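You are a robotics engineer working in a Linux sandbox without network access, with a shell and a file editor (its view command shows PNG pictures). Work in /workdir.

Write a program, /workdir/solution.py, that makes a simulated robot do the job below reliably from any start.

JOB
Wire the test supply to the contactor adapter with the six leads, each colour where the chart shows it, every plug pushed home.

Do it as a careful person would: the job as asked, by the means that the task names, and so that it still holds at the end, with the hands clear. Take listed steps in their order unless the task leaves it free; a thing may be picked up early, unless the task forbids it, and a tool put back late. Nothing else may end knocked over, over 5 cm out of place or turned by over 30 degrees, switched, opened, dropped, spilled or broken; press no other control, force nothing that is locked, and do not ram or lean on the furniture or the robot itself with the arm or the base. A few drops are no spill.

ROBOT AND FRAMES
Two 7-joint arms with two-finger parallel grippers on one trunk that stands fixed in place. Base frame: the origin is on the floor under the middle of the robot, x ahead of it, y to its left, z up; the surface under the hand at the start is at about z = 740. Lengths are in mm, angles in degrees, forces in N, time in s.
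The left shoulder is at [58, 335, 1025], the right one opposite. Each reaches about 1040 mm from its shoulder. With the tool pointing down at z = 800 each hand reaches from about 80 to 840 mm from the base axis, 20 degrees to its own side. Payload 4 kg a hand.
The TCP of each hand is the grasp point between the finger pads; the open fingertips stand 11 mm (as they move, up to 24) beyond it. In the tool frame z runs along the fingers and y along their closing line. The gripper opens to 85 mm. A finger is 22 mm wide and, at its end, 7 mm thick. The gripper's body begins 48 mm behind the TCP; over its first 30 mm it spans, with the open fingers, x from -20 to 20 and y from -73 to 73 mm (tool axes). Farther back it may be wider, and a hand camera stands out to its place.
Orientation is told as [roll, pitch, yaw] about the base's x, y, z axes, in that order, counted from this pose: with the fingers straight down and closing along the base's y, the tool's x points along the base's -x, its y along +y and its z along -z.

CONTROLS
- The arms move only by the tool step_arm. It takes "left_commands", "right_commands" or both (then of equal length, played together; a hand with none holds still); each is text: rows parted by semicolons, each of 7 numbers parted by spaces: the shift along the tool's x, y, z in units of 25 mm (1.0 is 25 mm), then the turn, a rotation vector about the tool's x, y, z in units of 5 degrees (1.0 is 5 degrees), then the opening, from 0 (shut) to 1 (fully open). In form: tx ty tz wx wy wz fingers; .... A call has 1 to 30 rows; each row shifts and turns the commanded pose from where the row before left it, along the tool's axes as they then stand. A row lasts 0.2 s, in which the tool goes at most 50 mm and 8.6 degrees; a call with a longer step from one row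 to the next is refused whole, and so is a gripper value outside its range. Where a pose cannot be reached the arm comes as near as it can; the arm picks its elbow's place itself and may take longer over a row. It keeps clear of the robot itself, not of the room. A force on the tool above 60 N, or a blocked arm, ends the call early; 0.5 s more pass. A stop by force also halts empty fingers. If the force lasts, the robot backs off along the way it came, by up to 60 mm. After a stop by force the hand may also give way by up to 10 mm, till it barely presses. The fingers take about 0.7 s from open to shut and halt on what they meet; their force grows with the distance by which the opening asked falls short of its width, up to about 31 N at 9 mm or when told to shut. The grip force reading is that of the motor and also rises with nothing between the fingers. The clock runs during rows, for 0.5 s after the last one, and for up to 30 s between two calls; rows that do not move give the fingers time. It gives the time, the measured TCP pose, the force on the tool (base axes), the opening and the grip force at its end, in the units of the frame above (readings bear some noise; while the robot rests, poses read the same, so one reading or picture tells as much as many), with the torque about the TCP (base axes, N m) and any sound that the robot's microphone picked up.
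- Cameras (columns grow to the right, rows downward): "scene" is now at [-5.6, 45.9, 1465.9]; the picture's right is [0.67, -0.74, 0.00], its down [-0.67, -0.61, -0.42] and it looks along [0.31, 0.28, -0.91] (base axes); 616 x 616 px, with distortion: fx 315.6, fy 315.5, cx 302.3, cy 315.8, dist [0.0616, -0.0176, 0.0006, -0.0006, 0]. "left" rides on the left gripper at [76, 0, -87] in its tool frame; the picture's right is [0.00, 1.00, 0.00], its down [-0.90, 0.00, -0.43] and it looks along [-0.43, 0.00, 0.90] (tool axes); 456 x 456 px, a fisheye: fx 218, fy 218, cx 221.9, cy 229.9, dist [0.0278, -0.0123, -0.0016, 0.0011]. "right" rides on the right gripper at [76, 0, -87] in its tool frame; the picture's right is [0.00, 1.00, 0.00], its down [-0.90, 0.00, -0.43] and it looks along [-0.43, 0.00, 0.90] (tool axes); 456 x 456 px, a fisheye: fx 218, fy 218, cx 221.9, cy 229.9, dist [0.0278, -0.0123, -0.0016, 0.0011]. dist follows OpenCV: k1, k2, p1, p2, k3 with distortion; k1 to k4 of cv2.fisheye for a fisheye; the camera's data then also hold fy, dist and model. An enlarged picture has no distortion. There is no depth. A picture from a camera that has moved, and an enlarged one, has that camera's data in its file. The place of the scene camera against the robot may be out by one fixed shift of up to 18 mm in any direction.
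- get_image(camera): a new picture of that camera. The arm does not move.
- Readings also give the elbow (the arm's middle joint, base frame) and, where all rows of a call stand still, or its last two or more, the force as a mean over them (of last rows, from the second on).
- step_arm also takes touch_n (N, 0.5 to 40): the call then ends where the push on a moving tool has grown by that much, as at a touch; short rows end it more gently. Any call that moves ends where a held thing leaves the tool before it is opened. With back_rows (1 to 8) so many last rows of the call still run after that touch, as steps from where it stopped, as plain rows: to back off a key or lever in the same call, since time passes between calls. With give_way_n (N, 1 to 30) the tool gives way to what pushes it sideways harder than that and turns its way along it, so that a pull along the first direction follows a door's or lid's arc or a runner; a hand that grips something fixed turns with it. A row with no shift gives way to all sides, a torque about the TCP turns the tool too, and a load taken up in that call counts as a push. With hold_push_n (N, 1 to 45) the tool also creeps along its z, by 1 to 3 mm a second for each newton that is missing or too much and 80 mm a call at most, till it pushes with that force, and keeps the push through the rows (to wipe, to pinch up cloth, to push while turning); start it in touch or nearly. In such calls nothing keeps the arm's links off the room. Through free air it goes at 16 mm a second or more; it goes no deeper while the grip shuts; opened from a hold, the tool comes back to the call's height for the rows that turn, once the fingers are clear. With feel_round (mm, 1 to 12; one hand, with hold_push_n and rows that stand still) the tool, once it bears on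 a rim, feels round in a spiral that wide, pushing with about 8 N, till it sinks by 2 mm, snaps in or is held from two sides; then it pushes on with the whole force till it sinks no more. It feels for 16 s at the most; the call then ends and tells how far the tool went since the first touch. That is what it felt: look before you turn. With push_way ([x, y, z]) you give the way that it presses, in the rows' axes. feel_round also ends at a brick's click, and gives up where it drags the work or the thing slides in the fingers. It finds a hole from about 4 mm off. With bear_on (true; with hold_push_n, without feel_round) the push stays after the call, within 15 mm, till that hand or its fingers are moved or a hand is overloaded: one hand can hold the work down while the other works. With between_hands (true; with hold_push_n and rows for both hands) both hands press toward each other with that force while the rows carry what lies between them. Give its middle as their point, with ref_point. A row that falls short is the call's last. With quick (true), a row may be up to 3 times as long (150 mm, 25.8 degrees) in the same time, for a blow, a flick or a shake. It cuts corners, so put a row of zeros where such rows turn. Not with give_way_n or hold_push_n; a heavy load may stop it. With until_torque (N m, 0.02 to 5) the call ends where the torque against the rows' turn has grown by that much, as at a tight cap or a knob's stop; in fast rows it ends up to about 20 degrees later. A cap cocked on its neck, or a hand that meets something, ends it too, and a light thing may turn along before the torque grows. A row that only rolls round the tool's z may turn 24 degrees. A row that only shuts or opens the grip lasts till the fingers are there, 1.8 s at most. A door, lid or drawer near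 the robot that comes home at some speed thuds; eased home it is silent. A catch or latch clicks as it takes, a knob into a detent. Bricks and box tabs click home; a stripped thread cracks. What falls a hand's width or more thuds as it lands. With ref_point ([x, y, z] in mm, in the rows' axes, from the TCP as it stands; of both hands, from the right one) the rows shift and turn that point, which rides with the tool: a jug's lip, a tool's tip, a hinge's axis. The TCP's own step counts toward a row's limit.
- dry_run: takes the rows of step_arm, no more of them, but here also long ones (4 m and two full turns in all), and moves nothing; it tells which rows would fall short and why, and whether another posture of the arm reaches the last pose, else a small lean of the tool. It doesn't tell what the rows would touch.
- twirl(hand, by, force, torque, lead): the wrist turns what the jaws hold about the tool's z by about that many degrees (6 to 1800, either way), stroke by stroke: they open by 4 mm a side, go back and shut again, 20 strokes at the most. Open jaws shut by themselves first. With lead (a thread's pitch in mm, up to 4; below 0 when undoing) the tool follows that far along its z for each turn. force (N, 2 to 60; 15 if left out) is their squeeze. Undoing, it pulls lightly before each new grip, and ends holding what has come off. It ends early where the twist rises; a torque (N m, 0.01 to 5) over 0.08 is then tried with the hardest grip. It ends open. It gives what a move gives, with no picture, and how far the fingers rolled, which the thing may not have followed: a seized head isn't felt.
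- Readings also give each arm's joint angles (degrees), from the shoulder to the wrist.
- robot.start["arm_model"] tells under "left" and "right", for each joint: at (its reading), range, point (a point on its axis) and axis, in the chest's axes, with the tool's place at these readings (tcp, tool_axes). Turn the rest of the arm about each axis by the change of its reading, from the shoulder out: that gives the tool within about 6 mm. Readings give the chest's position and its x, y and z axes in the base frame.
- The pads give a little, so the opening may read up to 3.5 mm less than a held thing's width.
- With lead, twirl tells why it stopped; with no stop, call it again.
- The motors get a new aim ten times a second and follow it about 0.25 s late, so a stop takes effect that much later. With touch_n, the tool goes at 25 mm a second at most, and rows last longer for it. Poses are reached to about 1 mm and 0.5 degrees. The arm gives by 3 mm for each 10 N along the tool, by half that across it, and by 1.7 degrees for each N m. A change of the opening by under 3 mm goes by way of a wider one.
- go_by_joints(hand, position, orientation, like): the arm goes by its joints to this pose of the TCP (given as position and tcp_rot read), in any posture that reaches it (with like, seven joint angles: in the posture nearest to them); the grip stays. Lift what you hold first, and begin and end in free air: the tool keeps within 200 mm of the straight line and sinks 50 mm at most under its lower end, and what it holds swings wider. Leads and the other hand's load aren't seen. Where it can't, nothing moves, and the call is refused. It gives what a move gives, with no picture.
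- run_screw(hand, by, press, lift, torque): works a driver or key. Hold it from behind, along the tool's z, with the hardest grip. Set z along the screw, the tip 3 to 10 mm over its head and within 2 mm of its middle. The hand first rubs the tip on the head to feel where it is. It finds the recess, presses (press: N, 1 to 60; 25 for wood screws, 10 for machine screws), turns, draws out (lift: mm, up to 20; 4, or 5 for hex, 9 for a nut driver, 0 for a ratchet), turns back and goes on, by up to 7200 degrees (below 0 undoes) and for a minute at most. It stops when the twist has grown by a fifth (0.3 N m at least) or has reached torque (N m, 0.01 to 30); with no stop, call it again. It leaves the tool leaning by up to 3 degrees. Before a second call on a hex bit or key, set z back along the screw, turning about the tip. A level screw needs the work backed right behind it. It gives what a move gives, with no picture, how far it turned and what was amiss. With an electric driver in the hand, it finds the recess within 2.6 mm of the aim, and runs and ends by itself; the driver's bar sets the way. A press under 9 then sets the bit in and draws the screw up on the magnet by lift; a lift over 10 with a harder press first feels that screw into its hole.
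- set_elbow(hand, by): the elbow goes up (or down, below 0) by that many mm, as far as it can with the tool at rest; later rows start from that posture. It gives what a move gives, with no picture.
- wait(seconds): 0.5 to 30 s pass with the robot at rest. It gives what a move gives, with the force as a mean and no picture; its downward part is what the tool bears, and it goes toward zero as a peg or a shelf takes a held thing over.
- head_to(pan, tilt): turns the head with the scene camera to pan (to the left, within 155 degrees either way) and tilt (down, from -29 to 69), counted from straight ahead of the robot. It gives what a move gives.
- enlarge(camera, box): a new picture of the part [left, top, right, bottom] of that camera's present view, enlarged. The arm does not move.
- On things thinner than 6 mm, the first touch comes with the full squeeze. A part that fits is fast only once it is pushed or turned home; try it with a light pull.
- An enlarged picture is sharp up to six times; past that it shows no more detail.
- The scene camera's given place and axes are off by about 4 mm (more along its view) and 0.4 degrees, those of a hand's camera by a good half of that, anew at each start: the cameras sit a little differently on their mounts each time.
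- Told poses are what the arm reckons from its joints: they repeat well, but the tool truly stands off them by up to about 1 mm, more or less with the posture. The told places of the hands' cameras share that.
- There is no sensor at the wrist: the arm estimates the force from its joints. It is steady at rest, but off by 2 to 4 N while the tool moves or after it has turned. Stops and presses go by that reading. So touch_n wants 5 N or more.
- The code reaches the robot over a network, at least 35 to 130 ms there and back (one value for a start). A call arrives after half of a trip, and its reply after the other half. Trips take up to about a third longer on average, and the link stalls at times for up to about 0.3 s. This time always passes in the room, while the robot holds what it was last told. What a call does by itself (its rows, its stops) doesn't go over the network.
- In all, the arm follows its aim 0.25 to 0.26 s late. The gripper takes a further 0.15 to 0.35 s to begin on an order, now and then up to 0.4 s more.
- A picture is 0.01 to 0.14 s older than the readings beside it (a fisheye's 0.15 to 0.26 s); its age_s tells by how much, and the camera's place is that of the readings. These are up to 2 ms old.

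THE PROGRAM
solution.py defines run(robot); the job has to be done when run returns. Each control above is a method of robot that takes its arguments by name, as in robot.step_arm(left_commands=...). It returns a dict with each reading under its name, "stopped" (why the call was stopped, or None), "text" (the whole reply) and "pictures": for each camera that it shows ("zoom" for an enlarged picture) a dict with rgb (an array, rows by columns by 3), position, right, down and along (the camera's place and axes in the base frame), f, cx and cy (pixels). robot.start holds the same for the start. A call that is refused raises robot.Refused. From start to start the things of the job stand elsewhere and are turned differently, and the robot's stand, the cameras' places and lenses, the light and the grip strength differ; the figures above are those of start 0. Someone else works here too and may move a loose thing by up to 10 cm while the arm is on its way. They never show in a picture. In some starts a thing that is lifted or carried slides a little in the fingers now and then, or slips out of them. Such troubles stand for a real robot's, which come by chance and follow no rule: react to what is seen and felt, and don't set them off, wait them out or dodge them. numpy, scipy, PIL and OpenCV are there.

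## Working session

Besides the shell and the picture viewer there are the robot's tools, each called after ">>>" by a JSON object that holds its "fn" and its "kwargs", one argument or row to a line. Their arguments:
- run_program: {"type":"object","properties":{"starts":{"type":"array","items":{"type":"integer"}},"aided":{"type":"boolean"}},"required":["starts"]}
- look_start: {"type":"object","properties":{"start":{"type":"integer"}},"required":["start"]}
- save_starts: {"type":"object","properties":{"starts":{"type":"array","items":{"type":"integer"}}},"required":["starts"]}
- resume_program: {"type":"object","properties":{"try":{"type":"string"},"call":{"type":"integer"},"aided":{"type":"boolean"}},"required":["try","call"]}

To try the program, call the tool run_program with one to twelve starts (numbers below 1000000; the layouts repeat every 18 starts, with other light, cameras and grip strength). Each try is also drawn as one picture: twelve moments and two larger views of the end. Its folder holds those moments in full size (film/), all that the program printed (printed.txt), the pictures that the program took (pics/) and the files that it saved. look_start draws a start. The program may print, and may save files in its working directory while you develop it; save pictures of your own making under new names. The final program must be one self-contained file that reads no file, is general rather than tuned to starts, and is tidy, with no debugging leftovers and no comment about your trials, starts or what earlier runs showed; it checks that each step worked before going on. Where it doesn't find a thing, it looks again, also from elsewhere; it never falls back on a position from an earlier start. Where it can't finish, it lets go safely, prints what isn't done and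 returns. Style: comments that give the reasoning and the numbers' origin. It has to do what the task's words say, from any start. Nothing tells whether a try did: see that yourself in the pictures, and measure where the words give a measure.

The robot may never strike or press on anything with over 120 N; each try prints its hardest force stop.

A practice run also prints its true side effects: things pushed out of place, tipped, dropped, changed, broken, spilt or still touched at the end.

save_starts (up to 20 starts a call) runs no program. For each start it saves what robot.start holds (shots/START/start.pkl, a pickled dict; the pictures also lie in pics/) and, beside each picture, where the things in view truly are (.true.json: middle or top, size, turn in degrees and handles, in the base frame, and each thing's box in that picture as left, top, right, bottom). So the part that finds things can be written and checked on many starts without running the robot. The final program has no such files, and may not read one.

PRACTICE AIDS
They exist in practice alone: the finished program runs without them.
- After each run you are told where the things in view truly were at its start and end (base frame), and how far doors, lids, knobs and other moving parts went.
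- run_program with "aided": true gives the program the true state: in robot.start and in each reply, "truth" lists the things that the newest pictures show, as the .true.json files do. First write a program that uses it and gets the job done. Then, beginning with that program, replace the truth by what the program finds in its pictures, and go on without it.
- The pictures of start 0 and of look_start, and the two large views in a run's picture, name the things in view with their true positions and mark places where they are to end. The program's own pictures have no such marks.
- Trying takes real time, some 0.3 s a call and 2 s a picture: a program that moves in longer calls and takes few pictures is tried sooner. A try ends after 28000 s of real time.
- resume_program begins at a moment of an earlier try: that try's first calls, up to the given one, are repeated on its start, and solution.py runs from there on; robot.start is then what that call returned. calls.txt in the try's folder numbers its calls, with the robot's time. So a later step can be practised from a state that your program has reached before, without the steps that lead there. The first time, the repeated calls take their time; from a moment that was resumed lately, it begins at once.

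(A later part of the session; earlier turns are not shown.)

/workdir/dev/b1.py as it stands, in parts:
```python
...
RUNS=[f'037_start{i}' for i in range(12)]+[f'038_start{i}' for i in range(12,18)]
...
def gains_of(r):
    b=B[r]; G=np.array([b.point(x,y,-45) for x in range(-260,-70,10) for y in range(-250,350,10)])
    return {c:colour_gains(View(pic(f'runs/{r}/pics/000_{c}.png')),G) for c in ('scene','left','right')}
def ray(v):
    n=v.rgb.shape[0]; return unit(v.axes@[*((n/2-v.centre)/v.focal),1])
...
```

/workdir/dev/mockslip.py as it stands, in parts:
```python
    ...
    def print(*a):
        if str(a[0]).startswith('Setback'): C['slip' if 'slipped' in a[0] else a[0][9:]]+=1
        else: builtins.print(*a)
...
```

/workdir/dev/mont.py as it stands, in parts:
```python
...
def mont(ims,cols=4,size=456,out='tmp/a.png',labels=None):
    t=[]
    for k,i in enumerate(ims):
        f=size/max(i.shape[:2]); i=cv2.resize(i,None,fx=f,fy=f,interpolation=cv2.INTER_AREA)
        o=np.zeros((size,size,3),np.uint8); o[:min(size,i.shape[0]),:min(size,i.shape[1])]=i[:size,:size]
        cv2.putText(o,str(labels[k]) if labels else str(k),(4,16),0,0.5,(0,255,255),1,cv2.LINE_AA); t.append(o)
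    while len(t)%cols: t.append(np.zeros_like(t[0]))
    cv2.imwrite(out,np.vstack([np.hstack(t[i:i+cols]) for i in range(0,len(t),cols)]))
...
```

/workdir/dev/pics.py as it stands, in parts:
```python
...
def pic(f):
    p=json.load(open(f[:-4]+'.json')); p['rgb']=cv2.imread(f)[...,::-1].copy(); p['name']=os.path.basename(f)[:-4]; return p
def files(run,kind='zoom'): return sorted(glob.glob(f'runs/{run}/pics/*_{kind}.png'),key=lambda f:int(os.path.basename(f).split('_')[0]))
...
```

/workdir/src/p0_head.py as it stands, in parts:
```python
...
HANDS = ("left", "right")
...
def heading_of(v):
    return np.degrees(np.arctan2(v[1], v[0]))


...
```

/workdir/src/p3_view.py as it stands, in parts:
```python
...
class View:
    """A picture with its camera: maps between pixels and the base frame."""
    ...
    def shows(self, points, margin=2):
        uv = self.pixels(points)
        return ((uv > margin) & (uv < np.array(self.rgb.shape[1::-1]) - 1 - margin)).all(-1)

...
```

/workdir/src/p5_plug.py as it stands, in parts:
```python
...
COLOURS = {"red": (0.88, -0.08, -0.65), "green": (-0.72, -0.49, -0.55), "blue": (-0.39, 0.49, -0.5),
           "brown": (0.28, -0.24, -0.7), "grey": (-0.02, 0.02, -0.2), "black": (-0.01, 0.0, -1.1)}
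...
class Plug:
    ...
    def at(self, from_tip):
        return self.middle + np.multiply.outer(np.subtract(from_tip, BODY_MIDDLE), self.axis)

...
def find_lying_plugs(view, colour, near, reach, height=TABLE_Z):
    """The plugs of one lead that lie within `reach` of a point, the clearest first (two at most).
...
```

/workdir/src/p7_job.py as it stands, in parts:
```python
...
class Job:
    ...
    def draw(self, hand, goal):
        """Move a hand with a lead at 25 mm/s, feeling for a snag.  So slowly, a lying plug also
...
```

```bash
cd /workdir && cat dev/ed.py dev/env.py dev/b1.py dev/b5.py dev/pics.py dev/spy.py dev/full.py dev/few.py dev/mk.sh dev/tr.sh dev/x4.py; ls dev
```

```text
def sub(f,a,b):
    import glob
    f=f if '/' in f else glob.glob(f'src/{f}*.py')[0]
    s=open(f).read(); assert s.count(a)==1,(f,s.count(a),a); open(f,'w').write(s.replace(a,b))
def between(f,a,z,b):
    """replace from a up to (not including) z"""
    import glob
    f=f if '/' in f else glob.glob(f'src/{f}*.py')[0]
    s=open(f).read(); assert s.count(a)==1,(f,s.count(a),a); i=s.index(a); j=s.index(z,i+len(a)) if z else len(s); open(f,'w').write(s[:i]+b+s[j:])
import pickle,time,glob,json,sys
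for f in sorted(glob.glob('src/p*.py')): exec(compile(open(f).read(),f,'exec'))
sys.path.insert(0,'dev')
from mont import mont,log
np.set_printoptions(precision=1,suppress=True,linewidth=220)
def shot(s): return pickle.load(open(f'shots/{s}/start.pkl','rb'))
exec(open('dev/draw.py').read())
exec(open('dev/env.py').read())
from pics import pic,files
import re,os
np.set_printoptions(precision=2)
RUNS=[f'037_start{i}' for i in range(12)]+[f'038_start{i}' for i in range(12,18)]
def bench_of(run):
    v=View(pic(f'runs/{run}/pics/000_scene.png')); c=View(pic(files(run)[0]))
    return Bench(find_panels(c,spot_panels(v)[0].middle))
try: B={k:Bench([Panel(*p) for p in v]) for k,v in pickle.load(open('tmp/benches.pkl','rb')).items()}
except Exception:
    B={r:bench_of(r) for r in RUNS}; pickle.dump({k:[(p.middle,p.heading) for p in b.panels.values()] for k,b in B.items()},open('tmp/benches.pkl','wb'))
def gains_of(r):
    b=B[r]; G=np.array([b.point(x,y,-45) for x in range(-260,-70,10) for y in range(-250,350,10)])
    return {c:colour_gains(View(pic(f'runs/{r}/pics/000_{c}.png')),G) for c in ('scene','left','right')}
def ray(v):
    n=v.rgb.shape[0]; return unit(v.axes@[*((n/2-v.centre)/v.focal),1])
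def station_pics(r):
    """hand pictures taken at the station"""
    b=B[r]; out=[]
    for f in files(r):
        j=json.load(open(f[:-4]+'.json')); p=b.local(np.array(j['position']))
        if 865<j['position'][2]<895 and -310<p[0]<-205 and j['along'][2]>-0.7:
            hand='left' if np.array(j['along'])@b.axes[1]<0 else 'right'
            out.append((f,hand))
    return out
def logged(run,what):
    """(picture, colour, middle, axis, merit, expected, line) from a Spy run"""
    n,s=run.split('_start'); L=log(int(n),s); out=[]; p=None
    for l in open(f'runs/{run}/trace.txt'):
        m=re.search(r' pic(\d+)$',l.rstrip())
        if m: p=L[int(m[1])]; call=l
        m=re.match(r'\s+'+what+r' (\w+) \[(.*?)\] ax \[(.*?)\] merit (\S+) vs expected \[(.*?)\]',l)
        if m:
            mid,ax,vs=(np.array(m[k].split(),float) for k in (2,3,5)); out.append((p,m[1],mid,ax,float(m[4]),mid-vs,call))
    return out
def spy_gains(run):
    if run not in B:
        n,s=run.split('_start'); B[run]=Bench(find_panels(View(log(int(n),s)[0]),spot_panels(View(pic(f'runs/{run}/pics/000_scene.png')))[0].middle))
        pickle.dump({k:[(p.middle,p.heading) for p in b.panels.values()] for k,b in B.items()},open('tmp/benches.pkl','wb'))
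    return gains_of(run)
SPY=[os.path.basename(d) for d in sorted(glob.glob('runs/02[3-6]_*')+glob.glob('runs/036_*')) if os.path.exists(d+'/trace.txt') and open(d+'/trace.txt').read().count('find_hanging_plug')>15]
exec(open('dev/b1.py').read())
what=sys.argv[1]; R={}
for r in SPY:
    g=spy_gains(r)
    for p,c,mid,ax,merit,e,call in logged(r,what)[:45]:
        if c not in('grey','black') and merit>0.5 and np.random.rand()<0.75: continue
        v=View(p,g[p['cam']])
        if 'hang' in what:
            reach=25 if 228/v.scale_at(e)<64 else 40 if 228/v.scale_at(e)<100 else 85
            pl,m=find_hanging_plug(v,c,e,reach)
        else: pl,m=find_held_plug(v,c,Plug(e,ax))
        R.setdefault((r,p['cam']),[]).append((c,merit,m,pl.middle-mid,call.split()[0]))
M={}
for k,v in R.items():
    off=np.median([x[3] for x in v],0)
    for c,a,b,d,n in v:
        M.setdefault(c,[]).append((a,b))
        if np.linalg.norm(d-off)>3 or min(a,b)<0.42: print(k,n,c,a,round(b,2),(d-off).round(1))
for c in M: print(c,len(M[c]),np.percentile(M[c],[5,50],axis=0).T.ravel())
import sys,glob,json,cv2,numpy as np,os
sys.path.insert(0,'dev')
from mont import mont
def pic(f):
    p=json.load(open(f[:-4]+'.json')); p['rgb']=cv2.imread(f)[...,::-1].copy(); p['name']=os.path.basename(f)[:-4]; return p
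def files(run,kind='zoom'): return sorted(glob.glob(f'runs/{run}/pics/*_{kind}.png'),key=lambda f:int(os.path.basename(f).split('_')[0]))
def cam(f):
    p=json.load(open(f[:-4]+'.json')); return 'S' if p['position'][2]>1400 and abs(p['position'][0])<100 else 'H%d'%p['position'][2]
if __name__=='__main__':
    run=sys.argv[1]
    if len(sys.argv)==2:
        print(' '.join(os.path.basename(f).split('_')[0]+cam(f) for f in files(run)))
    else:
        F=[f for n in eval(sys.argv[2]) for f in glob.glob(f'runs/{run}/pics/{n:03d}_*.png')]
        mont([cv2.imread(f) for f in F],int(sys.argv[3]),int(sys.argv[4]),labels=[os.path.basename(f) for f in F])
import pickle,time,sys
class Spy:
    """development only: logs calls and pictures"""
    def __init__(s,robot,verbose=True):
        s.r=robot; s.start=robot.start; s.Refused=robot.Refused; s.log=[]; s.t0=time.time(); s.last=robot.start; s.truth=robot.start.get('truth'); s.f=open('trace.txt','w'); s.n=0; s.verbose=verbose
    def __getattr__(s,name):
        def call(**kw):
            fr=sys._getframe(1); tags=[]
            while fr and len(tags)<2:
                if fr.f_code.co_name not in('play','glide','zoom','snap','<genexpr>','<listcomp>','call'): tags.append(fr.f_code.co_name)
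                fr=fr.f_back
            s.n+=1
            try: r=getattr(s.r,name)(**kw)
            except s.Refused as e:
                s.n-=1; s.say(f'   REFUSED {name} {tags} { {k:np.round(v).tolist() if isinstance(v,list) else str(v)[:50] for k,v in kw.items()} } {e}',False); raise
            s.truth=r.get('truth',s.truth)
            line=f"#{s.n} [{time.time()-s.t0:.0f}|{r.get('time',s.last['time'])}] {name[:5]} {'<'.join(tags)}"
            if 'left_position' in r:
                s.last=r
                for h in('left','right'):
                    if h+'_commands' in kw or kw.get('hand')==h:
                        line+=f" | {h[0]} {r[h+'_position']} {np.round(r[h+'_tcp_rot'][1:]).astype(int).tolist()} F{r[h+'_force']} w{r[h+'_gripper_width']} q{np.round(r[h+'_joint angles']).astype(int).tolist()}".replace(', ',',')
                known=('time','left_','right_','chest','head','left joints allow','right joints allow')
                line+=''.join(' !! '+l[:160] for l in r['text'].split('\n') if not l.startswith(known))
            for c,p in r.get('pictures',{}).items():
                p=dict(p); p.update(tag=tags[0],cam=kw.get('camera'),truth=r.get('truth'),state={k:v for k,v in s.last.items() if k not in('pictures','text','truth','arm_model')}); line+=f' pic{len(s.log)}'
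                p['png']=cv2.imencode('.png',p.pop('rgb'))[1]; s.log.append(p)
            s.say(line,s.verbose); return r
        return call
    def say(s,line,show=True):
        print(line,file=s.f,flush=True)
        if show: print(line)
    def plugs(s,name): return [t for t in s.truth or [] if t['name']==name+' plug']
    def tr(s,name): s.say('     '+str([(t['centre'],t.get('tilt')) for t in s.plugs(name)]),s.verbose)
    def save(s): pickle.dump(s.log,open('log.pkl','wb'))
_run=run
def run(robot):
    global print
    import builtins,traceback
    spy=Spy(robot,False); globals()['SPY']=spy
    def say(*a,**k):
        if 'file' in k: return builtins.print(*a,**k)
        builtins.print(f'#{spy.n}',*a); builtins.print('>>>',*a,file=spy.f,flush=True)
    print=say
    def logged(name,show):
        f=globals()[name]
        def g(*a,**k):
            r=f(*a,**k)
            with np.printoptions(precision=2,suppress=True): spy.say('      '+name+' '+show(r,*a),False)
            return r
        globals()[name]=g
    def tru(c,p):
        T=[np.array(t['centre']) for t in spy.plugs(c)]
        return f' off {min((p.at(29)-t for t in T),key=np.linalg.norm).round(1)}' if T else ''
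    logged('find_hanging_plug',lambda r,v,c,e,reach:f'{c} {r[0].middle.round(1)} ax {r[0].axis} merit {r[1]:.2f} vs expected {(r[0].middle-e).round(1)}'+tru(c,r[0]))
    logged('find_held_plug',lambda r,v,c,e:f'{c} {r[0].middle.round(1)} ax {r[0].axis} merit {r[1]:.2f} vs expected {(r[0].middle-e.middle).round(1)}'+tru(c,r[0]))
    logged('find_lying_plugs',lambda r,v,c,*a:c+' '+'; '.join(f'{p.middle.round(1)} hd {heading_of(p.axis):.0f} cl {p.clutter}'+tru(c,p) for p in r))
    logged('fit_panel',lambda r,v,p,reach:f'{r[0].middle.round(1)} hd {r[0].heading:.1f} rings {r[1]:.1f} moved {(r[0].middle-p.middle).round(1)}')
    logged('follow_panel',lambda r,a,b,p,s:f'{s} '+('None' if r is None else f'{(r.middle-p.middle).round(1)} {r.heading-p.heading:.0f}'))
    logged('plug_rise',lambda r,v,c,s:f'{c} {r:.1f}')
    _wire=Job.wire
    def wire(s,c):
        spy.say(f'===== {c}',False); _wire(s,c); spy.save()
    Job.wire=wire
    try: MAIN(spy)
    except Exception: print(traceback.format_exc()[-1500:])
    finally: spy.save()
def MAIN(robot):
    _run(robot)
MISHAPS=5
#!/bin/bash
# dev build: parts + spy + experiment
cd /workdir; cat src/p*.py dev/spy.py "$@" > solution.py; python3 -m py_compile solution.py
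#!/bin/bash
# tr.sh RUN FROM TO [q]
f=$(ls /workdir/runs/$1*/trace.txt | head -1)
awk -v a=$2 -v b=$3 '/^#/{n=substr($1,2)+0} n>=a&&n<=b' $f | if [ "$4" = q ]; then sed 's/step_ //; s/find_//; s/_plug//' | grep -v "enlar\|REFUSED" | cut -c1-260; else sed 's/ q\[[^]]*\]//g; s/step_ //; s/find_//; s/_plug//; s/\[[0-9]*|/[/' | grep -v "enlar\|REFUSED" | cut -c1-170; fi | head -70
def MAIN(robot):
    job=Job(robot); job.plan=lambda: job.choose_rests(job.bench.middle)
    job.survey(); job.rest(*HANDS)
    for left in (150,-150): job.body.zoom('scene',job.bench.point(-190,left,-45),210)
a1.py
a10.py
a11.py
a12.py
a13.py
a14.py
a15.py
a16.py
a17.py
a18.py
a19.py
a2.py
a20.py
a21.py
a22.py
a23.py
a3.py
a4.py
a5.py
a6.py
a7.py
a8.py
a9.py
b1.py
b2.py
b3.py
b4.py
b5.py
b6.py
c34.py
draw.py
e1.py
e10.py
e11.py
e12.py
e13.py
e14.py
e15.py
e2.py
e3.py
e4.py
e5.py
e6.py
e7.py
e8.py
e9.py
ed.py
ends.py
env.py
few.py
full.py
kin0.py
lib0.py
lib1.py
mk.sh
mock.py
mocks.sh
mockslip.py
model0.py
mont.py
mq.sh
pics.py
spy.py
tr.sh
x1.py
x2.py
x2head.py
x3.py
x4.py
```

```bash
cd /workdir && cat src/p*.py > solution.py && cat dev/b6.py; cat dev/x3.py dev/x1.py; cat dev/mock.py dev/mq.sh dev/mockslip.py; nproc; free -g
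```

```text
exec(open('dev/b1.py').read())
r='037_start6'; g=gains_of(r)
class R: start=shot(6)
b=Body(R); print(b.mount_errors)
ims=[]
for n,c,h in ((52,'black','left'),(128,'grey','left'),(201,'brown','left'),(169+22,'brown','left'),(272,'red','left'),(281,'red','left'),(295,'red','left'),(261,'red','right')):
    v=View(pic(f'runs/{r}/pics/{n:03d}_zoom.png'),g[h])
    place,spin=b.mounts[h]; axes=v.axes@spin.T; tcp=v.place-axes@place
    v.place+=axes@b.mount_errors[h]
    e=Plug(tcp+axes@GRIP+(BODY_MIDDLE-GRIP_AT)*UP,UP)
    p,m=find_held_plug(v,c,e)
    A=tool_axes(pose((0,0,0),0,TILT)); q=Plug((p.middle-tcp)@axes,p.axis@axes)
    print(n,heading_of(axes[:,1])-90,np.degrees(np.arccos(-axes[2,2])),round(m,2),A@(q.at(GRIP_AT)-GRIP),np.degrees(np.arcsin((A@q.axis)[0])).round(1))
    im=cv2.resize(v.rgb[...,::-1].clip(0,255).astype(np.uint8),None,fx=2,fy=2)
    for u in v.pixels(p.outline(v.place)[0]): cv2.circle(im,tuple(np.round(u*2+.5).astype(int)),2,(0,255,255),-1)
    ims.append(im)
mont(ims[4:],2,800)
def MAIN(robot):
    job,body=setup(robot); job.rest('left')
    job.grip_seated('right','red'); body.nudge('right',[-10,0,60],1.5); body.let_go('right',40); job.rest('right'); print('snapped',body.snapped)
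    body.snapped-=1
    print(job.inspect(), body.snapped, len(job.filled))
    job.wire('red'); print(job.inspect(), body.snapped, len(job.filled))
def run(robot):
    spy=Spy(robot,False)
    body=Body(spy)
    def pics(): body.zoom('right',np.array([480,50,880.]),130)
    body.nudge('left',[-29,0,34.8],0.6); pics()
    print(body.nudge('left',[-24,0,66],0.6,touch_n=6),body.reading['left_force'],body.reading['text'][-300:]); pics()
    print(body.nudge('left',[5,0,-15],0.6))
    for _ in range(3):
        print(body.nudge('left',[-5,40,0],0.6,touch_n=6),body.reading['left_force']); pics()
    print(body.nudge('left',[-5,0,60],0.6,touch_n=6),body.reading['left_force']); pics()
    print(body.sounds)
    spy.save()
"""kinematic mock: runs Job with stubbed vision on the saved layouts"""
exec(open('dev/env.py').read())
import os
def layout(s):
    f=f'tmp/layout{s}.pkl'
    if not os.path.exists(f):
        st=shot(s); T={}
        for cam in('scene','left','right'):
            t=json.load(open(f'shots/{s}/pics/000_{cam}.true.json')); t=t if isinstance(t,list) else t.get('things',t)
            for x in t: T[(x['name'],tuple(x.get('centre',[0])))]=x
        PM={0:((540,433),(546,272)),3:((531,381),(541,222)),14:((525,69),(531,-84)),16:((558,66),(558,-87)),11:((624,69),(639,-81)),13:((638,74),(639,-79)),1:((753,63),(640,-46)),2:((753,-66),(645,-185)),4:((750,-75),(640,-186)),5:((711,-102),(602,-223)),7:((717,-108),(615,-228)),8:((756,-81),(645,-192)),9:((708,-39),(588,-140)),10:((729,-48),(615,-144)),12:((722,-183),(612,-292)),17:((762,-142),(641,-248))}
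        if s not in PM:
            c=spot_panels(View(st['pictures']['scene'])); a=c[0]; b=min(c[1:],key=lambda p:abs(np.linalg.norm(p.middle-a.middle)-155)+3*abs(a.local(p.middle)[0]))
            PM[s]=sorted([a.middle[:2],b.middle[:2]],key=lambda m:-m[1]); print(s,PM[s])
        u=0 if s in(0,3,11,13,14,16) else -45
        pan=[([*m,785.],u) for m in PM[s]]
        plugs={c:[(np.array(x['centre'])-2*level(x['yaw']+90.),-level(x['yaw']+90.)) for x in T.values() if x['name']==c+' plug'] for c in COLOURS}
        for c in COLOURS:
            if len(plugs[c])<2:
                m=np.array([x['centre'] for x in T.values() if x['name']==c+' lead'][0]); m[2]=746.5
                plugs[c]=[(m+105*level(float(u))+k*level(u+90.),-level(float(u))) for k in(22,-22)]
        pickle.dump((pan,plugs),open(f,'wb'))
    return pickle.load(open(f,'rb'))
class Mock:
    class Refused(Exception): pass
    def __init__(s,n):
        s.start=shot(n); s.r=dict(s.start); chest=np.array(s.start['chest position'])
        s.arms={h:Arm(s.start['arm_model'][h],chest) for h in HANDS}; s.q={h:np.radians([s.start[h+'_joint angles']]) for h in HANDS}
        s.cmd={h:toolof({'state':s.start},h) for h in HANDS}; s.t=0; s.w={h:85. for h in HANDS}; s.worst={}; s.job=None; s.nj=0; s.pics=0; s.ev=[]; s.hook=None
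        for h in HANDS: s.q[h]=s.arms[h].follow(s.q[h],s.p5(*s.cmd[h]),8)[0]
    def p5(s,tcp,ax):
        hd=heading_of(ax[:,1])-90; return pose(tcp+ax@GRIP,hd,np.degrees(np.arctan2(ax[:,2]@level(hd),-ax[2,2])))
    def tag(s):
        f=sys._getframe(1); t=[]
        while f:
            if isinstance(f.f_locals.get('self'),Job): t.append(f.f_code.co_name+(':'+f.f_locals['colour'] if f.f_code.co_name=='wire' else ''))
            f=f.f_back
        return '<'.join(t)
    def audit(s,hands):
        B={h:s.arms[h].balls(s.q[h])[0] for h in HANDS}; vals={'arms':gap_between(*B.values())}; tag=s.tag()
        for h in hands:
            vals['-strain']=min(vals.get('-strain',0),-s.arms[h].strain(s.q[h])[0]); vals['mast']=min(vals.get('mast',999),gap_between(B[h],s.arms[h].mast))
            if s.job and s.job.bench and not tag.startswith(('press','plug_in','pull_out','find_hole','leave_plug','grip_seated','put_down')) and s.cmd[h][0][2]>780: vals['room']=min(vals.get('room',999),s.job.bench.gap(B[h][6:],s.job.filled))
        if s.job and len(s.job.body.holds)==2: vals['-span']=-np.linalg.norm(s.p5(*s.cmd['left'])[:3]-s.p5(*s.cmd['right'])[:3])
        for k,v in vals.items():
            if v<s.worst.get(k,(1e9,))[0]: s.worst[k]=(round(float(v),1),tag)
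    def reply(s,text='',stopped=None):
        r=dict(s.r,text=text,stopped=stopped,time=s.t)
        for h in HANDS:
            r[h+'_position']=s.cmd[h][0].tolist(); r[h+'_tcp_rot']=Rotation.from_matrix(s.cmd[h][1]@FINGERS_DOWN).as_euler('xyz',degrees=True).tolist()
            r[h+'_joint angles']=np.degrees(s.q[h][0]).tolist(); r[h+'_gripper_width']=s.w[h]
        return r
    def step_arm(s,**kw):
        rows={h:np.array([[float(v) for v in r.split()] for r in kw[h+'_commands'].split(';')]) for h in HANDS if h+'_commands' in kw}; text=''
        n=len(next(iter(rows.values()))); assert n<=30
        for i in range(n):
            for h,R in rows.items():
                assert np.linalg.norm(R[i,:3])*25<=50 and np.linalg.norm(R[i,3:6])*5<=8.6
                p,a=s.cmd[h]; s.cmd[h]=(p+a@R[i,:3]*25,a@Rotation.from_rotvec(R[i,3:6]*5,degrees=True).as_matrix())
                s.w[h]=R[i,6]*85 if R[i,6]>0 else (13. if s.w[h]>1 else 0.)
                mid=s.p5(p,a); mid=mid+change_between(mid,s.p5(*s.cmd[h]))/2
                s.q[h],_=s.arms[h].follow(s.q[h],mid,2); s.q[h],short=s.arms[h].follow(s.q[h],s.p5(*s.cmd[h]),4)
                if short[0]>3: s.ev.append('SHORT '+s.tag())
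            if any(np.abs(R[i,:6]).max()>0 for R in rows.values()): s.audit(rows)
            s.t+=.2
            if s.hook and s.hook(s): s.t+=.6; return s.reply('','stopped: slip')
        s.t+=.6
        if s.tag().startswith('press') and any(s.p5(*s.cmd[h])[2]<785+27 and np.abs(rows[h][:,:3]).sum()>.1 for h in rows): text='heard: snap'
        return s.reply(text)
    def go_by_joints(s,hand,position,orientation,like):
        q1=np.radians([like]); q0=s.q[hand]; s.nj+=1; s.t+=.7+np.degrees(np.abs(q1-q0).max())/20
        if s.job.body.holds.get(hand): s.ev.append(f'joints-holding {np.degrees(np.abs(q1-q0).max()):.0f} '+s.tag())
        for q in np.linspace(q0,q1,15):
            s.q[hand]=q; t,a=s.arms[hand].forward(q)[:2]; s.cmd[hand]=(t[0],a[0]); s.audit([hand])
        s.cmd[hand]=(np.array(position),Rotation.from_euler('xyz',orientation,degrees=True).as_matrix()@FINGERS_DOWN)
        return s.reply()
    def wait(s,seconds): s.t+=seconds; return s.reply()
    def head_to(s,**k): return s.reply()
    def get_image(s,camera): s.pics+=1; return {'text':'','pictures':{camera:s.start['pictures'][camera]}}
    def enlarge(s,camera,box): s.pics+=1; return {'text':'','pictures':{'zoom':s.start['pictures'][camera]}}
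_reach=Body.reach
def reach_dbg(self,hand,goal,then=(),*a,**k):
    try: return _reach(self,hand,goal,then,*a,**k)
    except NoWay:
        arm=self.arms[hand]; q=arm.postures(goal); own=[float(arm.easiest(p)[0]) for p in [goal,*then]]
        tr=arm.track(q,path_through([goal,*then]))[1][-1].min() if len(q) else None
        self.robot.ev.append(f"NOWAY {self.robot.tag()} {hand} from {self.aim[hand]} to {goal} q{np.degrees(self.joints(hand))[0].round()} static {np.array(own)} tracked {tr} straight {self.cost_of([{hand:goal}]):.1f} strain {arm.track(self.joints(hand),path_through([self.aim[hand],goal]))[1][-1]}"); raise
Body.reach=reach_dbg
_prep=Body.prepare
def prep_dbg(self,*moves):
    try: return _prep(self,*moves)
    except NoWay:
        self.robot.ev.append(f"NOPREP {self.robot.tag()} {self.cost_of(moves):.0f} "+' '.join(f"{h} {self.aim[h]}>{moves[-1][h]} q{np.degrees(self.joints(h))[0].round()} {self.arms[h].track(self.joints(h),path_through([self.aim[h]]+[m[h] for m in moves]))[1][-1]}" for h in moves[0])); raise
Body.prepare=prep_dbg
def play(n,hook=None,jitter=0):
    pan,plugs=layout(n); G=globals(); rng=np.random.default_rng(jitter); d=np.r_[rng.uniform(-15,15,2),0]*(jitter>0)
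    pan=[(np.array(m)+d,u) for m,u in pan]
    G['spot_panels']=lambda v:[Panel(*pan[0])]; G['find_panels']=lambda v,n:[Panel(*p) for p in pan]
    G['read_chart']=lambda v,b:{'left':['brown','black','grey','blue','green','red'],'right':['brown','grey','black','green','blue','red']}
    def lying(v,c,near,reach,height=740):
        P=[Plug(p[0]+d,p[1]) for p in plugs[c] if np.abs(p[0]-near)[:2].max()<reach]
        for p in P: p.clutter=rng.uniform(0,.1,2)*(jitter>0)
        return P
    G['find_lying_plugs']=lying; G['find_hanging_plug']=lambda v,c,e,r:(Plug(e,UP),.7); G['find_held_plug']=lambda v,c,e:(e,.6); G['plug_rise']=lambda *a:0.; G['fit_panel']=lambda v,p,r:(p,6); G['follow_panel']=lambda a,b,p,s:p; G['mount_error']=lambda *a:np.zeros(3)
    m=Mock(n); m.hook=hook; j=Job(m); m.job=j; t0=time.time(); order=(); fail=0
    try:
        j.survey(); order=j.approaches.order(j.wiring)
        j.wire_all()
        if len(j.filled)<12: raise Trouble('unfinished')
    except Trouble as e: print('  FAIL',e); fail=1
    print(n,f'{time.time()-t0:.0f}s cpu, sim {m.t:.0f}, joints {m.nj}, pics {m.pics}',' '.join(c[:4] for c in order),j.bench.local(j.station)[:2],[(round(t.catching[3]-j.bench.heading),round(t.holding[FLAT][3]-j.bench.heading)) for t in j.stances.values()],list(j.approaches.rolls.values()))
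    W={k:v for k,v in m.worst.items() if v[0]<{'arms':25,'-strain':-5,'mast':30,'room':8,'-span':-312}[k]}; W and print('    ',W)
    if m.ev: E=list(dict.fromkeys(m.ev));  [print('    ',e) for e in [e for e in E if e[0]!='j' and (fail or not e.startswith('NOWAY travel<catch'))][:2]]
    return j,m
if __name__=='__main__':
    for n in eval(sys.argv[1]): layout(n)
    for n in eval(sys.argv[1]): play(n,jitter=int(sys.argv[2]) if len(sys.argv)>2 else 0); sys.stdout.flush()
#!/bin/bash
cd /workdir; dev/mocks.sh "$1" $2 | sed 's/ [0-9]*s cpu, sim.*//; s/room: (3.[0-9], take_freest[^)]*)//; s/-span: (-3[12][^)]*)//; s/<leave_plug<plug_in<connect<next_step//g' | grep -v "^ *{[, ]*}$" | tr '\n' '~' | sed 's/~\([0-9]\)/ \1/g; s/~/\n/g'
__name__='x'
exec(open('dev/mock.py').read())
import builtins,collections
for n in eval(sys.argv[1]):
    rng=np.random.default_rng(n+100*int(sys.argv[2])); C=collections.Counter()
    def hook(m):
        H=list(m.job.body.holds) if m.job else []
        if H and rng.random()<0.004:
            h=rng.choice(H)
            if m.w[h]>9: m.w[h]=0.; return True
    def print(*a):
        if str(a[0]).startswith('Setback'): C['slip' if 'slipped' in a[0] else a[0][9:]]+=1
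        else: builtins.print(*a)
    play(n,hook,int(sys.argv[2])); builtins.print('    ',dict(C))
2
               total        used        free      shared  buff/cache   available
Mem:               3           0           2           0           0           3
Swap:              0           0           0
```

```bash
cd /workdir && cat dev/draw.py dev/mont.py dev/ends.py dev/a20.py; ls runs | tail -50; ls runs/037_start1; cat runs/037_start1/printed.txt | head -20; ls shots
```

```text
def draw(view,plugs=(),pts=(),gamma=.75,up=1):
    im=(255*(view.rgb/255)**gamma).astype(np.uint8)[...,::-1].copy()
    if up!=1: im=cv2.resize(im,None,fx=up,fy=up,interpolation=cv2.INTER_CUBIC)
    P=[p.outline(view.place)[0] for p in plugs]+[p.at([0.]) for p in plugs]+[np.reshape(p,(-1,3)) for p in pts]
    for q in P:
        for u in view.pixels(q): cv2.circle(im,tuple(np.round(((u+.5)*up-.5)*16).astype(int)),18,(0,255,255),-1,cv2.LINE_AA,4)
    return im
def toolof(p,h=None):
    h=h or p['cam']; st=p['state']
    return np.array(st[h+'_position']),Rotation.from_euler('xyz',st[h+'_tcp_rot'],degrees=True).as_matrix()@FINGERS_DOWN
def hview(p,start):
    v=View(p); h=p['cam']
    if h in HANDS: st=shot(start); v.place+=toolof(p)[1]@mount_error(View(st['pictures'][h]),*toolof({'state':st},h))
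    return v
def crop(v,pl,r=40,size=520):
    u=v.pixels(pl.middle); k=size/(2*r*v.scale_at(pl.middle)); im=draw(v,[pl],up=k); return cv2.getRectSubPix(im,(size//2,size),tuple(u*k))
import sys,pickle,cv2,numpy as np,glob
def mont(ims,cols=4,size=456,out='tmp/a.png',labels=None):
    t=[]
    for k,i in enumerate(ims):
        f=size/max(i.shape[:2]); i=cv2.resize(i,None,fx=f,fy=f,interpolation=cv2.INTER_AREA)
        o=np.zeros((size,size,3),np.uint8); o[:min(size,i.shape[0]),:min(size,i.shape[1])]=i[:size,:size]
        cv2.putText(o,str(labels[k]) if labels else str(k),(4,16),0,0.5,(0,255,255),1,cv2.LINE_AA); t.append(o)
    while len(t)%cols: t.append(np.zeros_like(t[0]))
    cv2.imwrite(out,np.vstack([np.hstack(t[i:i+cols]) for i in range(0,len(t),cols)]))
class Pic(dict):
    def __missing__(s,k):
        if k!='rgb': raise KeyError(k)
        return cv2.imdecode(s['png'],1)
def log(n,start='*'): return [Pic(p) for p in pickle.load(open(sorted(glob.glob('runs/%03d_start%s/log.pkl'%(n,start)))[0],'rb'))]
if __name__=='__main__':
    a=sys.argv[1].split('_')
    L=log(int(a[0]),*a[1:])
    idx=eval(sys.argv[2]) if len(sys.argv)>2 and sys.argv[2] else range(len(L))
    if isinstance(idx,str): idx=[i for i,p in enumerate(L) if idx in p['tag']]
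    mont([L[i]['rgb'][...,::-1].copy() for i in idx],int(sys.argv[3]) if len(sys.argv)>3 else 4,int(sys.argv[4]) if len(sys.argv)>4 else 456,labels=[f"{i} {L[i]['tag']} {L[i].get('cam','')}" for i in idx])
import sys; sys.path.insert(0,'dev')
from mont import *
R=eval(sys.argv[1]); ims=[]
for n,s in R:
    ims.append([p for p in log(n,s) if p['tag'] in('doubtful_plugs','measure_rises') and p['cam']=='scene'][-1]['rgb'][...,::-1].copy())
mont(ims,int(sys.argv[2]),int(sys.argv[3]),labels=R)
import sys,re,glob; sys.path.insert(0,'dev')
from mont import *
for n,s in eval(sys.argv[1]):
    L=log(n,s); tr=open(glob.glob('runs/%03d_start%s/trace.txt'%(n,s))[0]).read().split('\n')
    col=None; done=set(); last={}; out=[]; prev=''
    for l in tr:
        if l.startswith('====='): col=l.split()[1]; done.add(col)
        if l.startswith('#'): prev=l
        if l.startswith('#') and int(l.split()[0][1:])>470: break
        m=re.search(r'held_plug.*vs expected \[(.*?)\]',l)
        if m and 'line_up' in prev and np.linalg.norm(np.array(m[1].split(),float))>2: out.append(f'slide {prev.split()[0]} {col} {m[1]}')
        if re.search(r' pic\d+$',l):
            p=L[int(l.split()[-1][3:])]
            for t in p['truth'] or []:
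                c=t['name'].split()[0]
                if 'lead' in t['name'] and c not in done:
                    if c in last and np.linalg.norm(np.subtract(t['centre'],last[c]))>12: out.append(f'moved {c} {l.split()[0]} {p["tag"]}:{col} {np.subtract(t["centre"],last[c]).astype(int)}')
                    last[c]=t['centre']
    print(n,s,'; '.join(out))
013_start14
014_start14
015_start14
016_start14
017_start2
018_start2
019_start2
020_start2
021_start2
022_start2
023_start12
024_start3
025_start14
025_start3
026_start19
026_start22
026_start34
026_start35
027_start34
028_start34
030_start34
031_start34
032_start34
033_start34
034_start34
035_start34
036_start1008
036_start34
036_start4003
036_start5015
036_start6007
036_start7011
037_start0
037_start1
037_start10
037_start11
037_start2
037_start3
037_start4
037_start5
037_start6
037_start7
037_start8
037_start9
038_start12
038_start13
038_start14
038_start15
038_start16
038_start17
calls.txt
film
film.png
pics
printed.txt
solution.py
Setback: the grey lead was not found.
Setback: the grey lead was not found.
Setback: the grey lead was not found.
Setback: the grey lead was not found.
Setback: the grey lead was not found.
Setback: the grey lead was not found.
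Setback: the grey lead was not found.
Setback: the grey lead was not found.
Setback: the grey lead was not found.
Setback: the grey lead was not found.
Setback: the grey lead was not found.
Setback: the grey lead was not found.
Setback: the grey lead was not found.
Setback: the grey lead was not found.
Setback: the grey lead was not found.
Setback: the grey lead was not found.
Setback: the grey lead was not found.
Setback: the grey lead was not found.
Setback: the grey lead was not found.
Setback: the grey lead was not found.
0
1
10
11
12
13
14
15
16
17
2
3
34
4
5
6
7
8
9
```

```bash
cd /workdir && cat > dev/b7.py <<'EOF'
exec(open('dev/b1.py').read())
def aim(v,z):
    r=ray(v); return v.place+r*(z-v.place[2])/r[2]
ims=[]
for r,nums,c,cam in (('037_start1',(94,96,98),'grey','scene'),('037_start9',(15,),'black','right'),('037_start0',(337,339,350,352),'green',None)):
    g=gains_of(r)
    for n in nums:
        p=pic(f'runs/{r}/pics/{n:03d}_zoom.png')
        for cm in ([cam] if cam else HANDS):
            v=View(p,g[cm]); near=aim(v,746)
            P=find_lying_plugs(v,c,near,200 if cm=='scene' else 140 if v.place[2]>930 else 75)
            print(r,n,cm,g[cm],v.place,[(q.middle,round(heading_of(q.axis))) for q in P])
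        v.rgb=v.rgb.clip(0,255); ims.append(draw(v,P))
mont(ims,4,480)
EOF
python3 dev/b7.py
```

```text
037_start1 94 scene [1.12 0.99 0.91] [  22.9   11.6 1476.2] [(array([690.  , 235.35, 746.5 ]), 104), (array([646.57, 223.79, 746.5 ]), 104)]
037_start1 96 scene [1.12 0.99 0.91] [  22.9   11.6 1476.2] [(array([690. , 235.3, 746.5]), 104), (array([646.54, 223.77, 746.5 ]), 104)]
037_start1 98 scene [1.12 0.99 0.91] [  22.9   11.6 1476.2] [(array([689.97, 235.24, 746.5 ]), 104), (array([646.54, 223.75, 746.5 ]), 104)]
037_start9 15 right [0.91 1.02 1.08] [ 389.3 -271.9  982.6] [(array([ 352.34, -217.02,  746.5 ]), 125), (array([ 388.89, -191.52,  746.5 ]), 125)]
037_start0 337 left [1.   1.02 0.98] [ 408.2  331.1 1028.6] [(array([439.  , 424.61, 746.5 ]), 83), (array([456.55, 437.22, 746.5 ]), 105)]
037_start0 337 right [1.   1.01 0.99] [ 408.2  331.1 1028.6] [(array([438.99, 424.6 , 746.5 ]), 83), (array([456.53, 437.24, 746.5 ]), 105)]
037_start0 339 left [1.   1.02 0.98] [422.8 336.1 943.7] [(array([440.37, 425.14, 746.5 ]), 84), (array([458.01, 439.36, 746.5 ]), 106)]
037_start0 339 right [1.   1.01 0.99] [422.8 336.1 943.7] [(array([440.37, 425.16, 746.5 ]), 84), (array([458.  , 439.36, 746.5 ]), 106)]
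037_start0 350 left [1.   1.02 0.98] [ 407.6  331.3 1028.8] [(array([438.82, 425.4 , 746.5 ]), 83), (array([456.06, 440.2 , 746.5 ]), 104)]
037_start0 350 right [1.   1.01 0.99] [ 407.6  331.3 1028.8] [(array([438.82, 425.39, 746.5 ]), 83), (array([456.02, 440.17, 746.5 ]), 104)]
037_start0 352 left [1.   1.02 0.98] [421.9 337.4 944. ] [(array([440.03, 424.29, 746.5 ]), 84), (array([457.65, 438.67, 746.5 ]), 106)]
037_start0 352 right [1.   1.01 0.99] [421.9 337.4 944. ] [(array([440.03, 424.32, 746.5 ]), 84), (array([457.66, 438.65, 746.5 ]), 106)]
```

View /workdir/tmp/a.png

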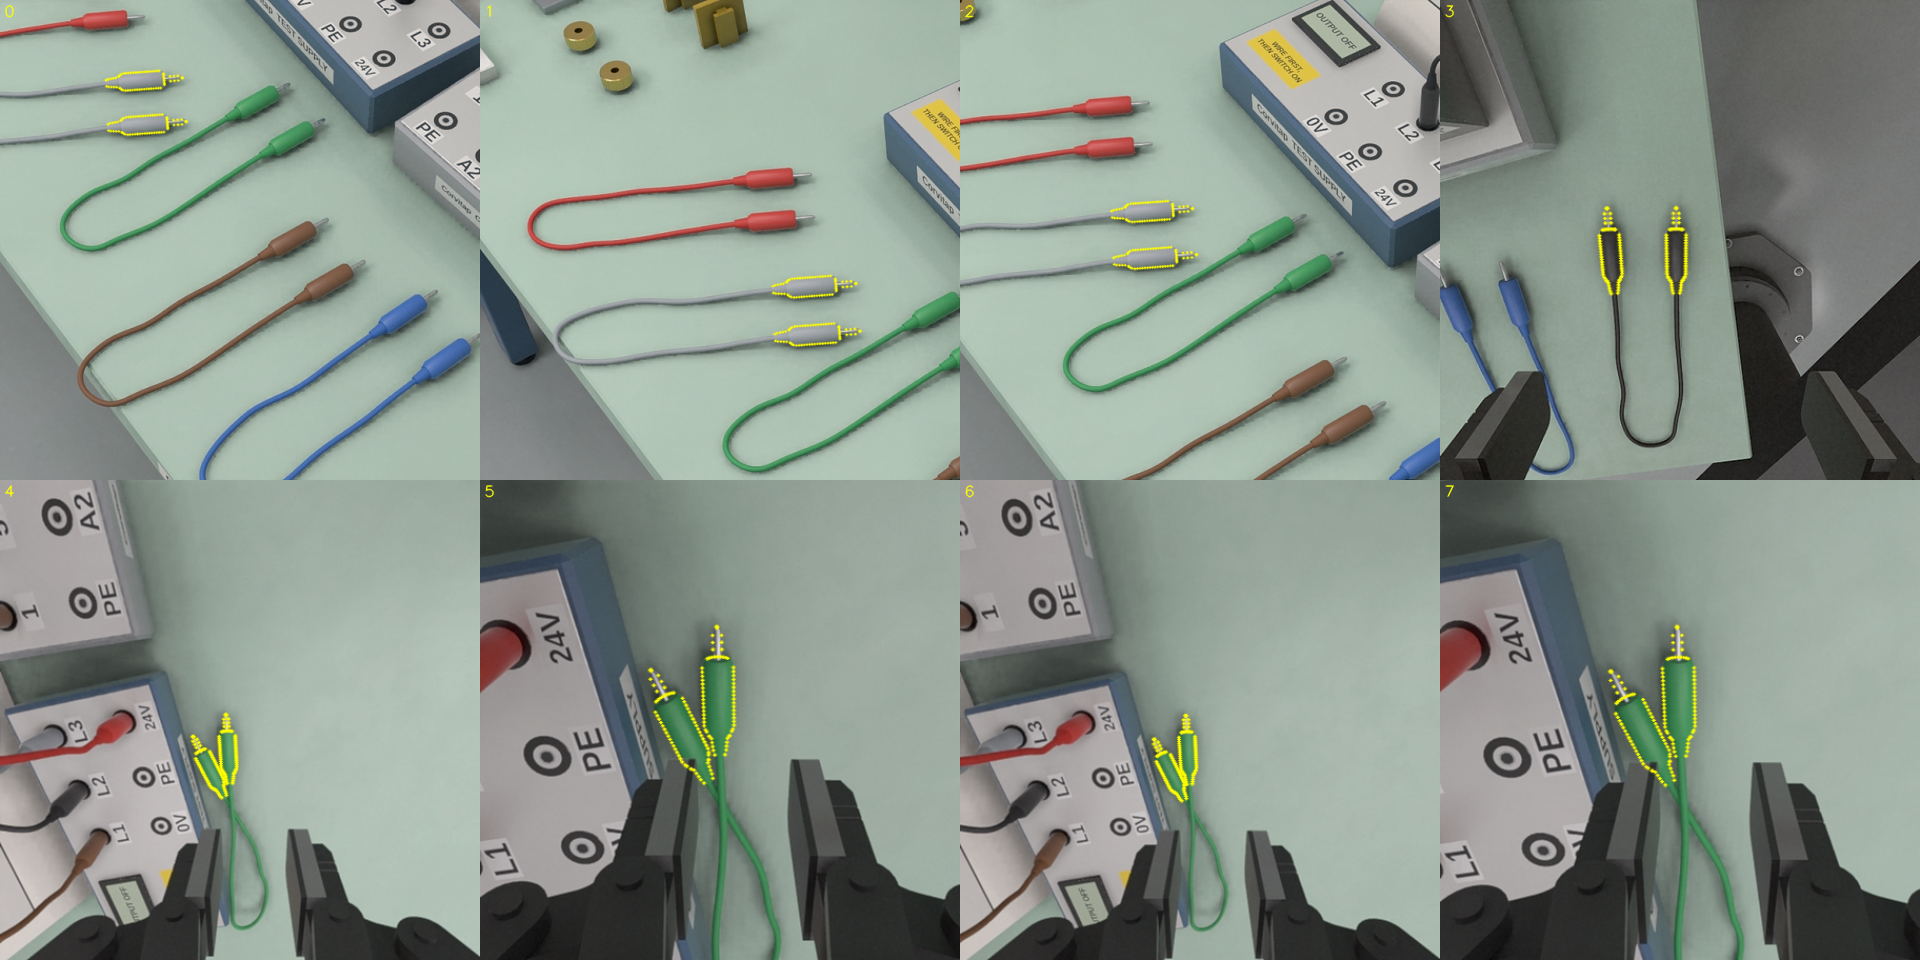

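```bash
cd /workdir && grep -n "" runs/037_start0/printed.txt | head -30; sed -n 330,356p runs/037_start0/calls.txt | cut -c1-200; cat > dev/b8.py <<'EOF'
exec(open('dev/b1.py').read())
def aim(v,z):
    r=ray(v); return v.place+r*(z-v.place[2])/r[2]
for r in RUNS[int(sys.argv[1])::2]:
    g=gains_of(r); s=int(r.split('start')[1]); T=[]
    for cam in ('scene','left','right'):
        t=json.load(open(f'shots/{s}/pics/000_{cam}.true.json')); T+=t if isinstance(t,list) else t['things']
    F=[f for f in files(r) if int(os.path.basename(f)[:3])<18]
    out=[]
    for f in F[3:]:
        v=View(pic(f),g['scene'])
        if v.place[2]<1400: continue
        near=aim(v,746)
        for c in COLOURS:
            P=find_lying_plugs(v,c,near,200)
            tr=np.unique(np.array([t['centre'] for t in T if t['name']==c+' plug']).reshape(-1,3),axis=0)
            vis=[t for t in tr if v.shows(t,60)]
            miss=[t for t in vis if not any(np.linalg.norm(p.at(29)-t)<25 for p in P)]
            false=[p for p in P if len(tr)==2 and np.linalg.norm(p.at(29)-tr,axis=1).min()>25]
            out.append(f"{c[:4]}{len(P)}"+('MISS' if miss else '')+('FALSE' if false else ''))
    print(r,' '.join(out),flush=True)
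EOF
(python3 dev/b8.py 0 > tmp/o0 & python3 dev/b8.py 1 > tmp/o1; wait); cat tmp/o0 tmp/o1
```

```text
1:Setback: the green plug is not where it was seen.
2:Setback: the green plug is not where it was seen.
3:Setback: the green plug is not where it was seen.
4:Setback: the green plug is not where it was seen.
5:Setback: the green plug is not where it was seen.
6:Setback: the green plug is not where it was seen.
7:Setback: the green plug is not where it was seen.
8:Setback: the green plug is not where it was seen.
9:Setback: the green plug is not where it was seen.
10:Setback: the green plug is not where it was seen.
11:Setback: the green plug is not where it was seen.
12:Setback: the green plug is not where it was seen.
13:Setback: the green plug is not where it was seen.
14:Setback: the green plug is not where it was seen.
15:Setback: the green plug is not where it was seen.
16:Setback: the green plug is not where it was seen.
17:Setback: the green plug is not where it was seen.
18:Setback: the green plug is not where it was seen.
19:Setback: the green plug is not where it was seen.
20:Setback: the green plug is not where it was seen.
21:Setback: the green plug is not where it was seen.
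22:Setback: the green plug is not where it was seen.
23:Setback: the green plug is not where it was seen.
24:Setback: the green plug is not where it was seen.
25:Setback: the green plug is not where it was seen.
26:Setback: the green plug is not where it was seen.
27:Setback: the left hand shut to 0.0 mm instead of on a plug.
28:Setback: the green plug is not where it was seen.
29:Setback: the green plug is not where it was seen.
30:Setback: the green plug is not where it was seen.
330 615.9 s enlarge
331 619.7 s step_arm
332 625.7 s step_arm
333 625.8 s enlarge
334 626.6 s enlarge
335 627.9 s enlarge
336 629.3 s enlarge
337 629.5 s enlarge
338 630.7 s enlarge
339 638.0 s step_arm
340 638.1 s enlarge
341 640.3 s step_arm
342 640.4 s enlarge
343 644.2 s step_arm
344 650.3 s step_arm
345 650.4 s enlarge
346 651.3 s enlarge
347 652.6 s enlarge
348 654.0 s enlarge
349 654.1 s enlarge
350 655.4 s enlarge
351 662.7 s step_arm
352 662.8 s enlarge
353 664.9 s step_arm
354 665.0 s enlarge
355 668.8 s step_arm
356 674.9 s step_arm
037_start0 red0 gree2 blue1 brow2 grey2 blac0 red0 gree0 blue2 brow1 grey0 blac2
037_start2 red1 gree2 blue2 brow2 grey2 blac0 red0 gree0 blue2 brow2 grey0 blac2
037_start4 red2 gree2 blue2 brow2 grey2 blac0 red0 gree0 blue2 brow1 grey0 blac2
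037_start6 red0 gree2 blue1 brow2 grey2 blac0 red0 gree0 blue2 brow2 grey0 blac2
037_start8 red0 gree2 blue1 brow2 grey2 blac0 red0 gree0 blue2 brow2 grey0 blac2
037_start10 red1 gree2 blue2 brow2 grey2 blac0 red0 gree0 blue2 brow2 grey0 blac2
038_start12 red1 gree2 blue2 brow2 grey2 blac0 red0 gree0 blue2 brow1 grey0 blac2
038_start14 red0 gree2 blue2 brow2 grey2 blac0 red0 gree0 blue2 brow0 grey0 blac2
038_start16 red0 gree2 blue2 brow2 grey1 blac0 red0 gree0 blue2 brow0 grey0 blac2
037_start1 red1 gree2 blue2 brow2 grey2 blac0 red0 gree0 blue2 brow2 grey0 blac2
037_start3 red0 gree2 blue1 brow2 grey2 blac0 red0 gree0 blue2 brow1 grey0 blac2
037_start5 red1 gree2 blue1 brow2 grey2 blac0 red0 gree0 blue2 brow2 grey0 blac2
037_start7 red1 gree2 blue2 brow2 grey2 blac0 red0 gree0 blue2 brow2 grey0 blac2
037_start9 red0 gree2 blue2 brow2 grey2 blac0 red0 gree0 blue2 brow2 grey0 blac2
037_start11 red0 gree2 blue2 brow2 grey1 blac0 red0 gree0 blue2 brow0 grey0 blac2
038_start13 red0 gree2 blue2 brow2 grey1 blac0 red0 gree0 blue2 brow0 grey0 blac2
038_start15 red0 gree2 blue2 brow2 grey2 blac0 red0 gree0 blue2 brow1 grey0 blac2
038_start17 red2 gree2 blue2 brow2 grey2 blac0 red0 gree0 blue2 brow2 grey0 blac2
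```

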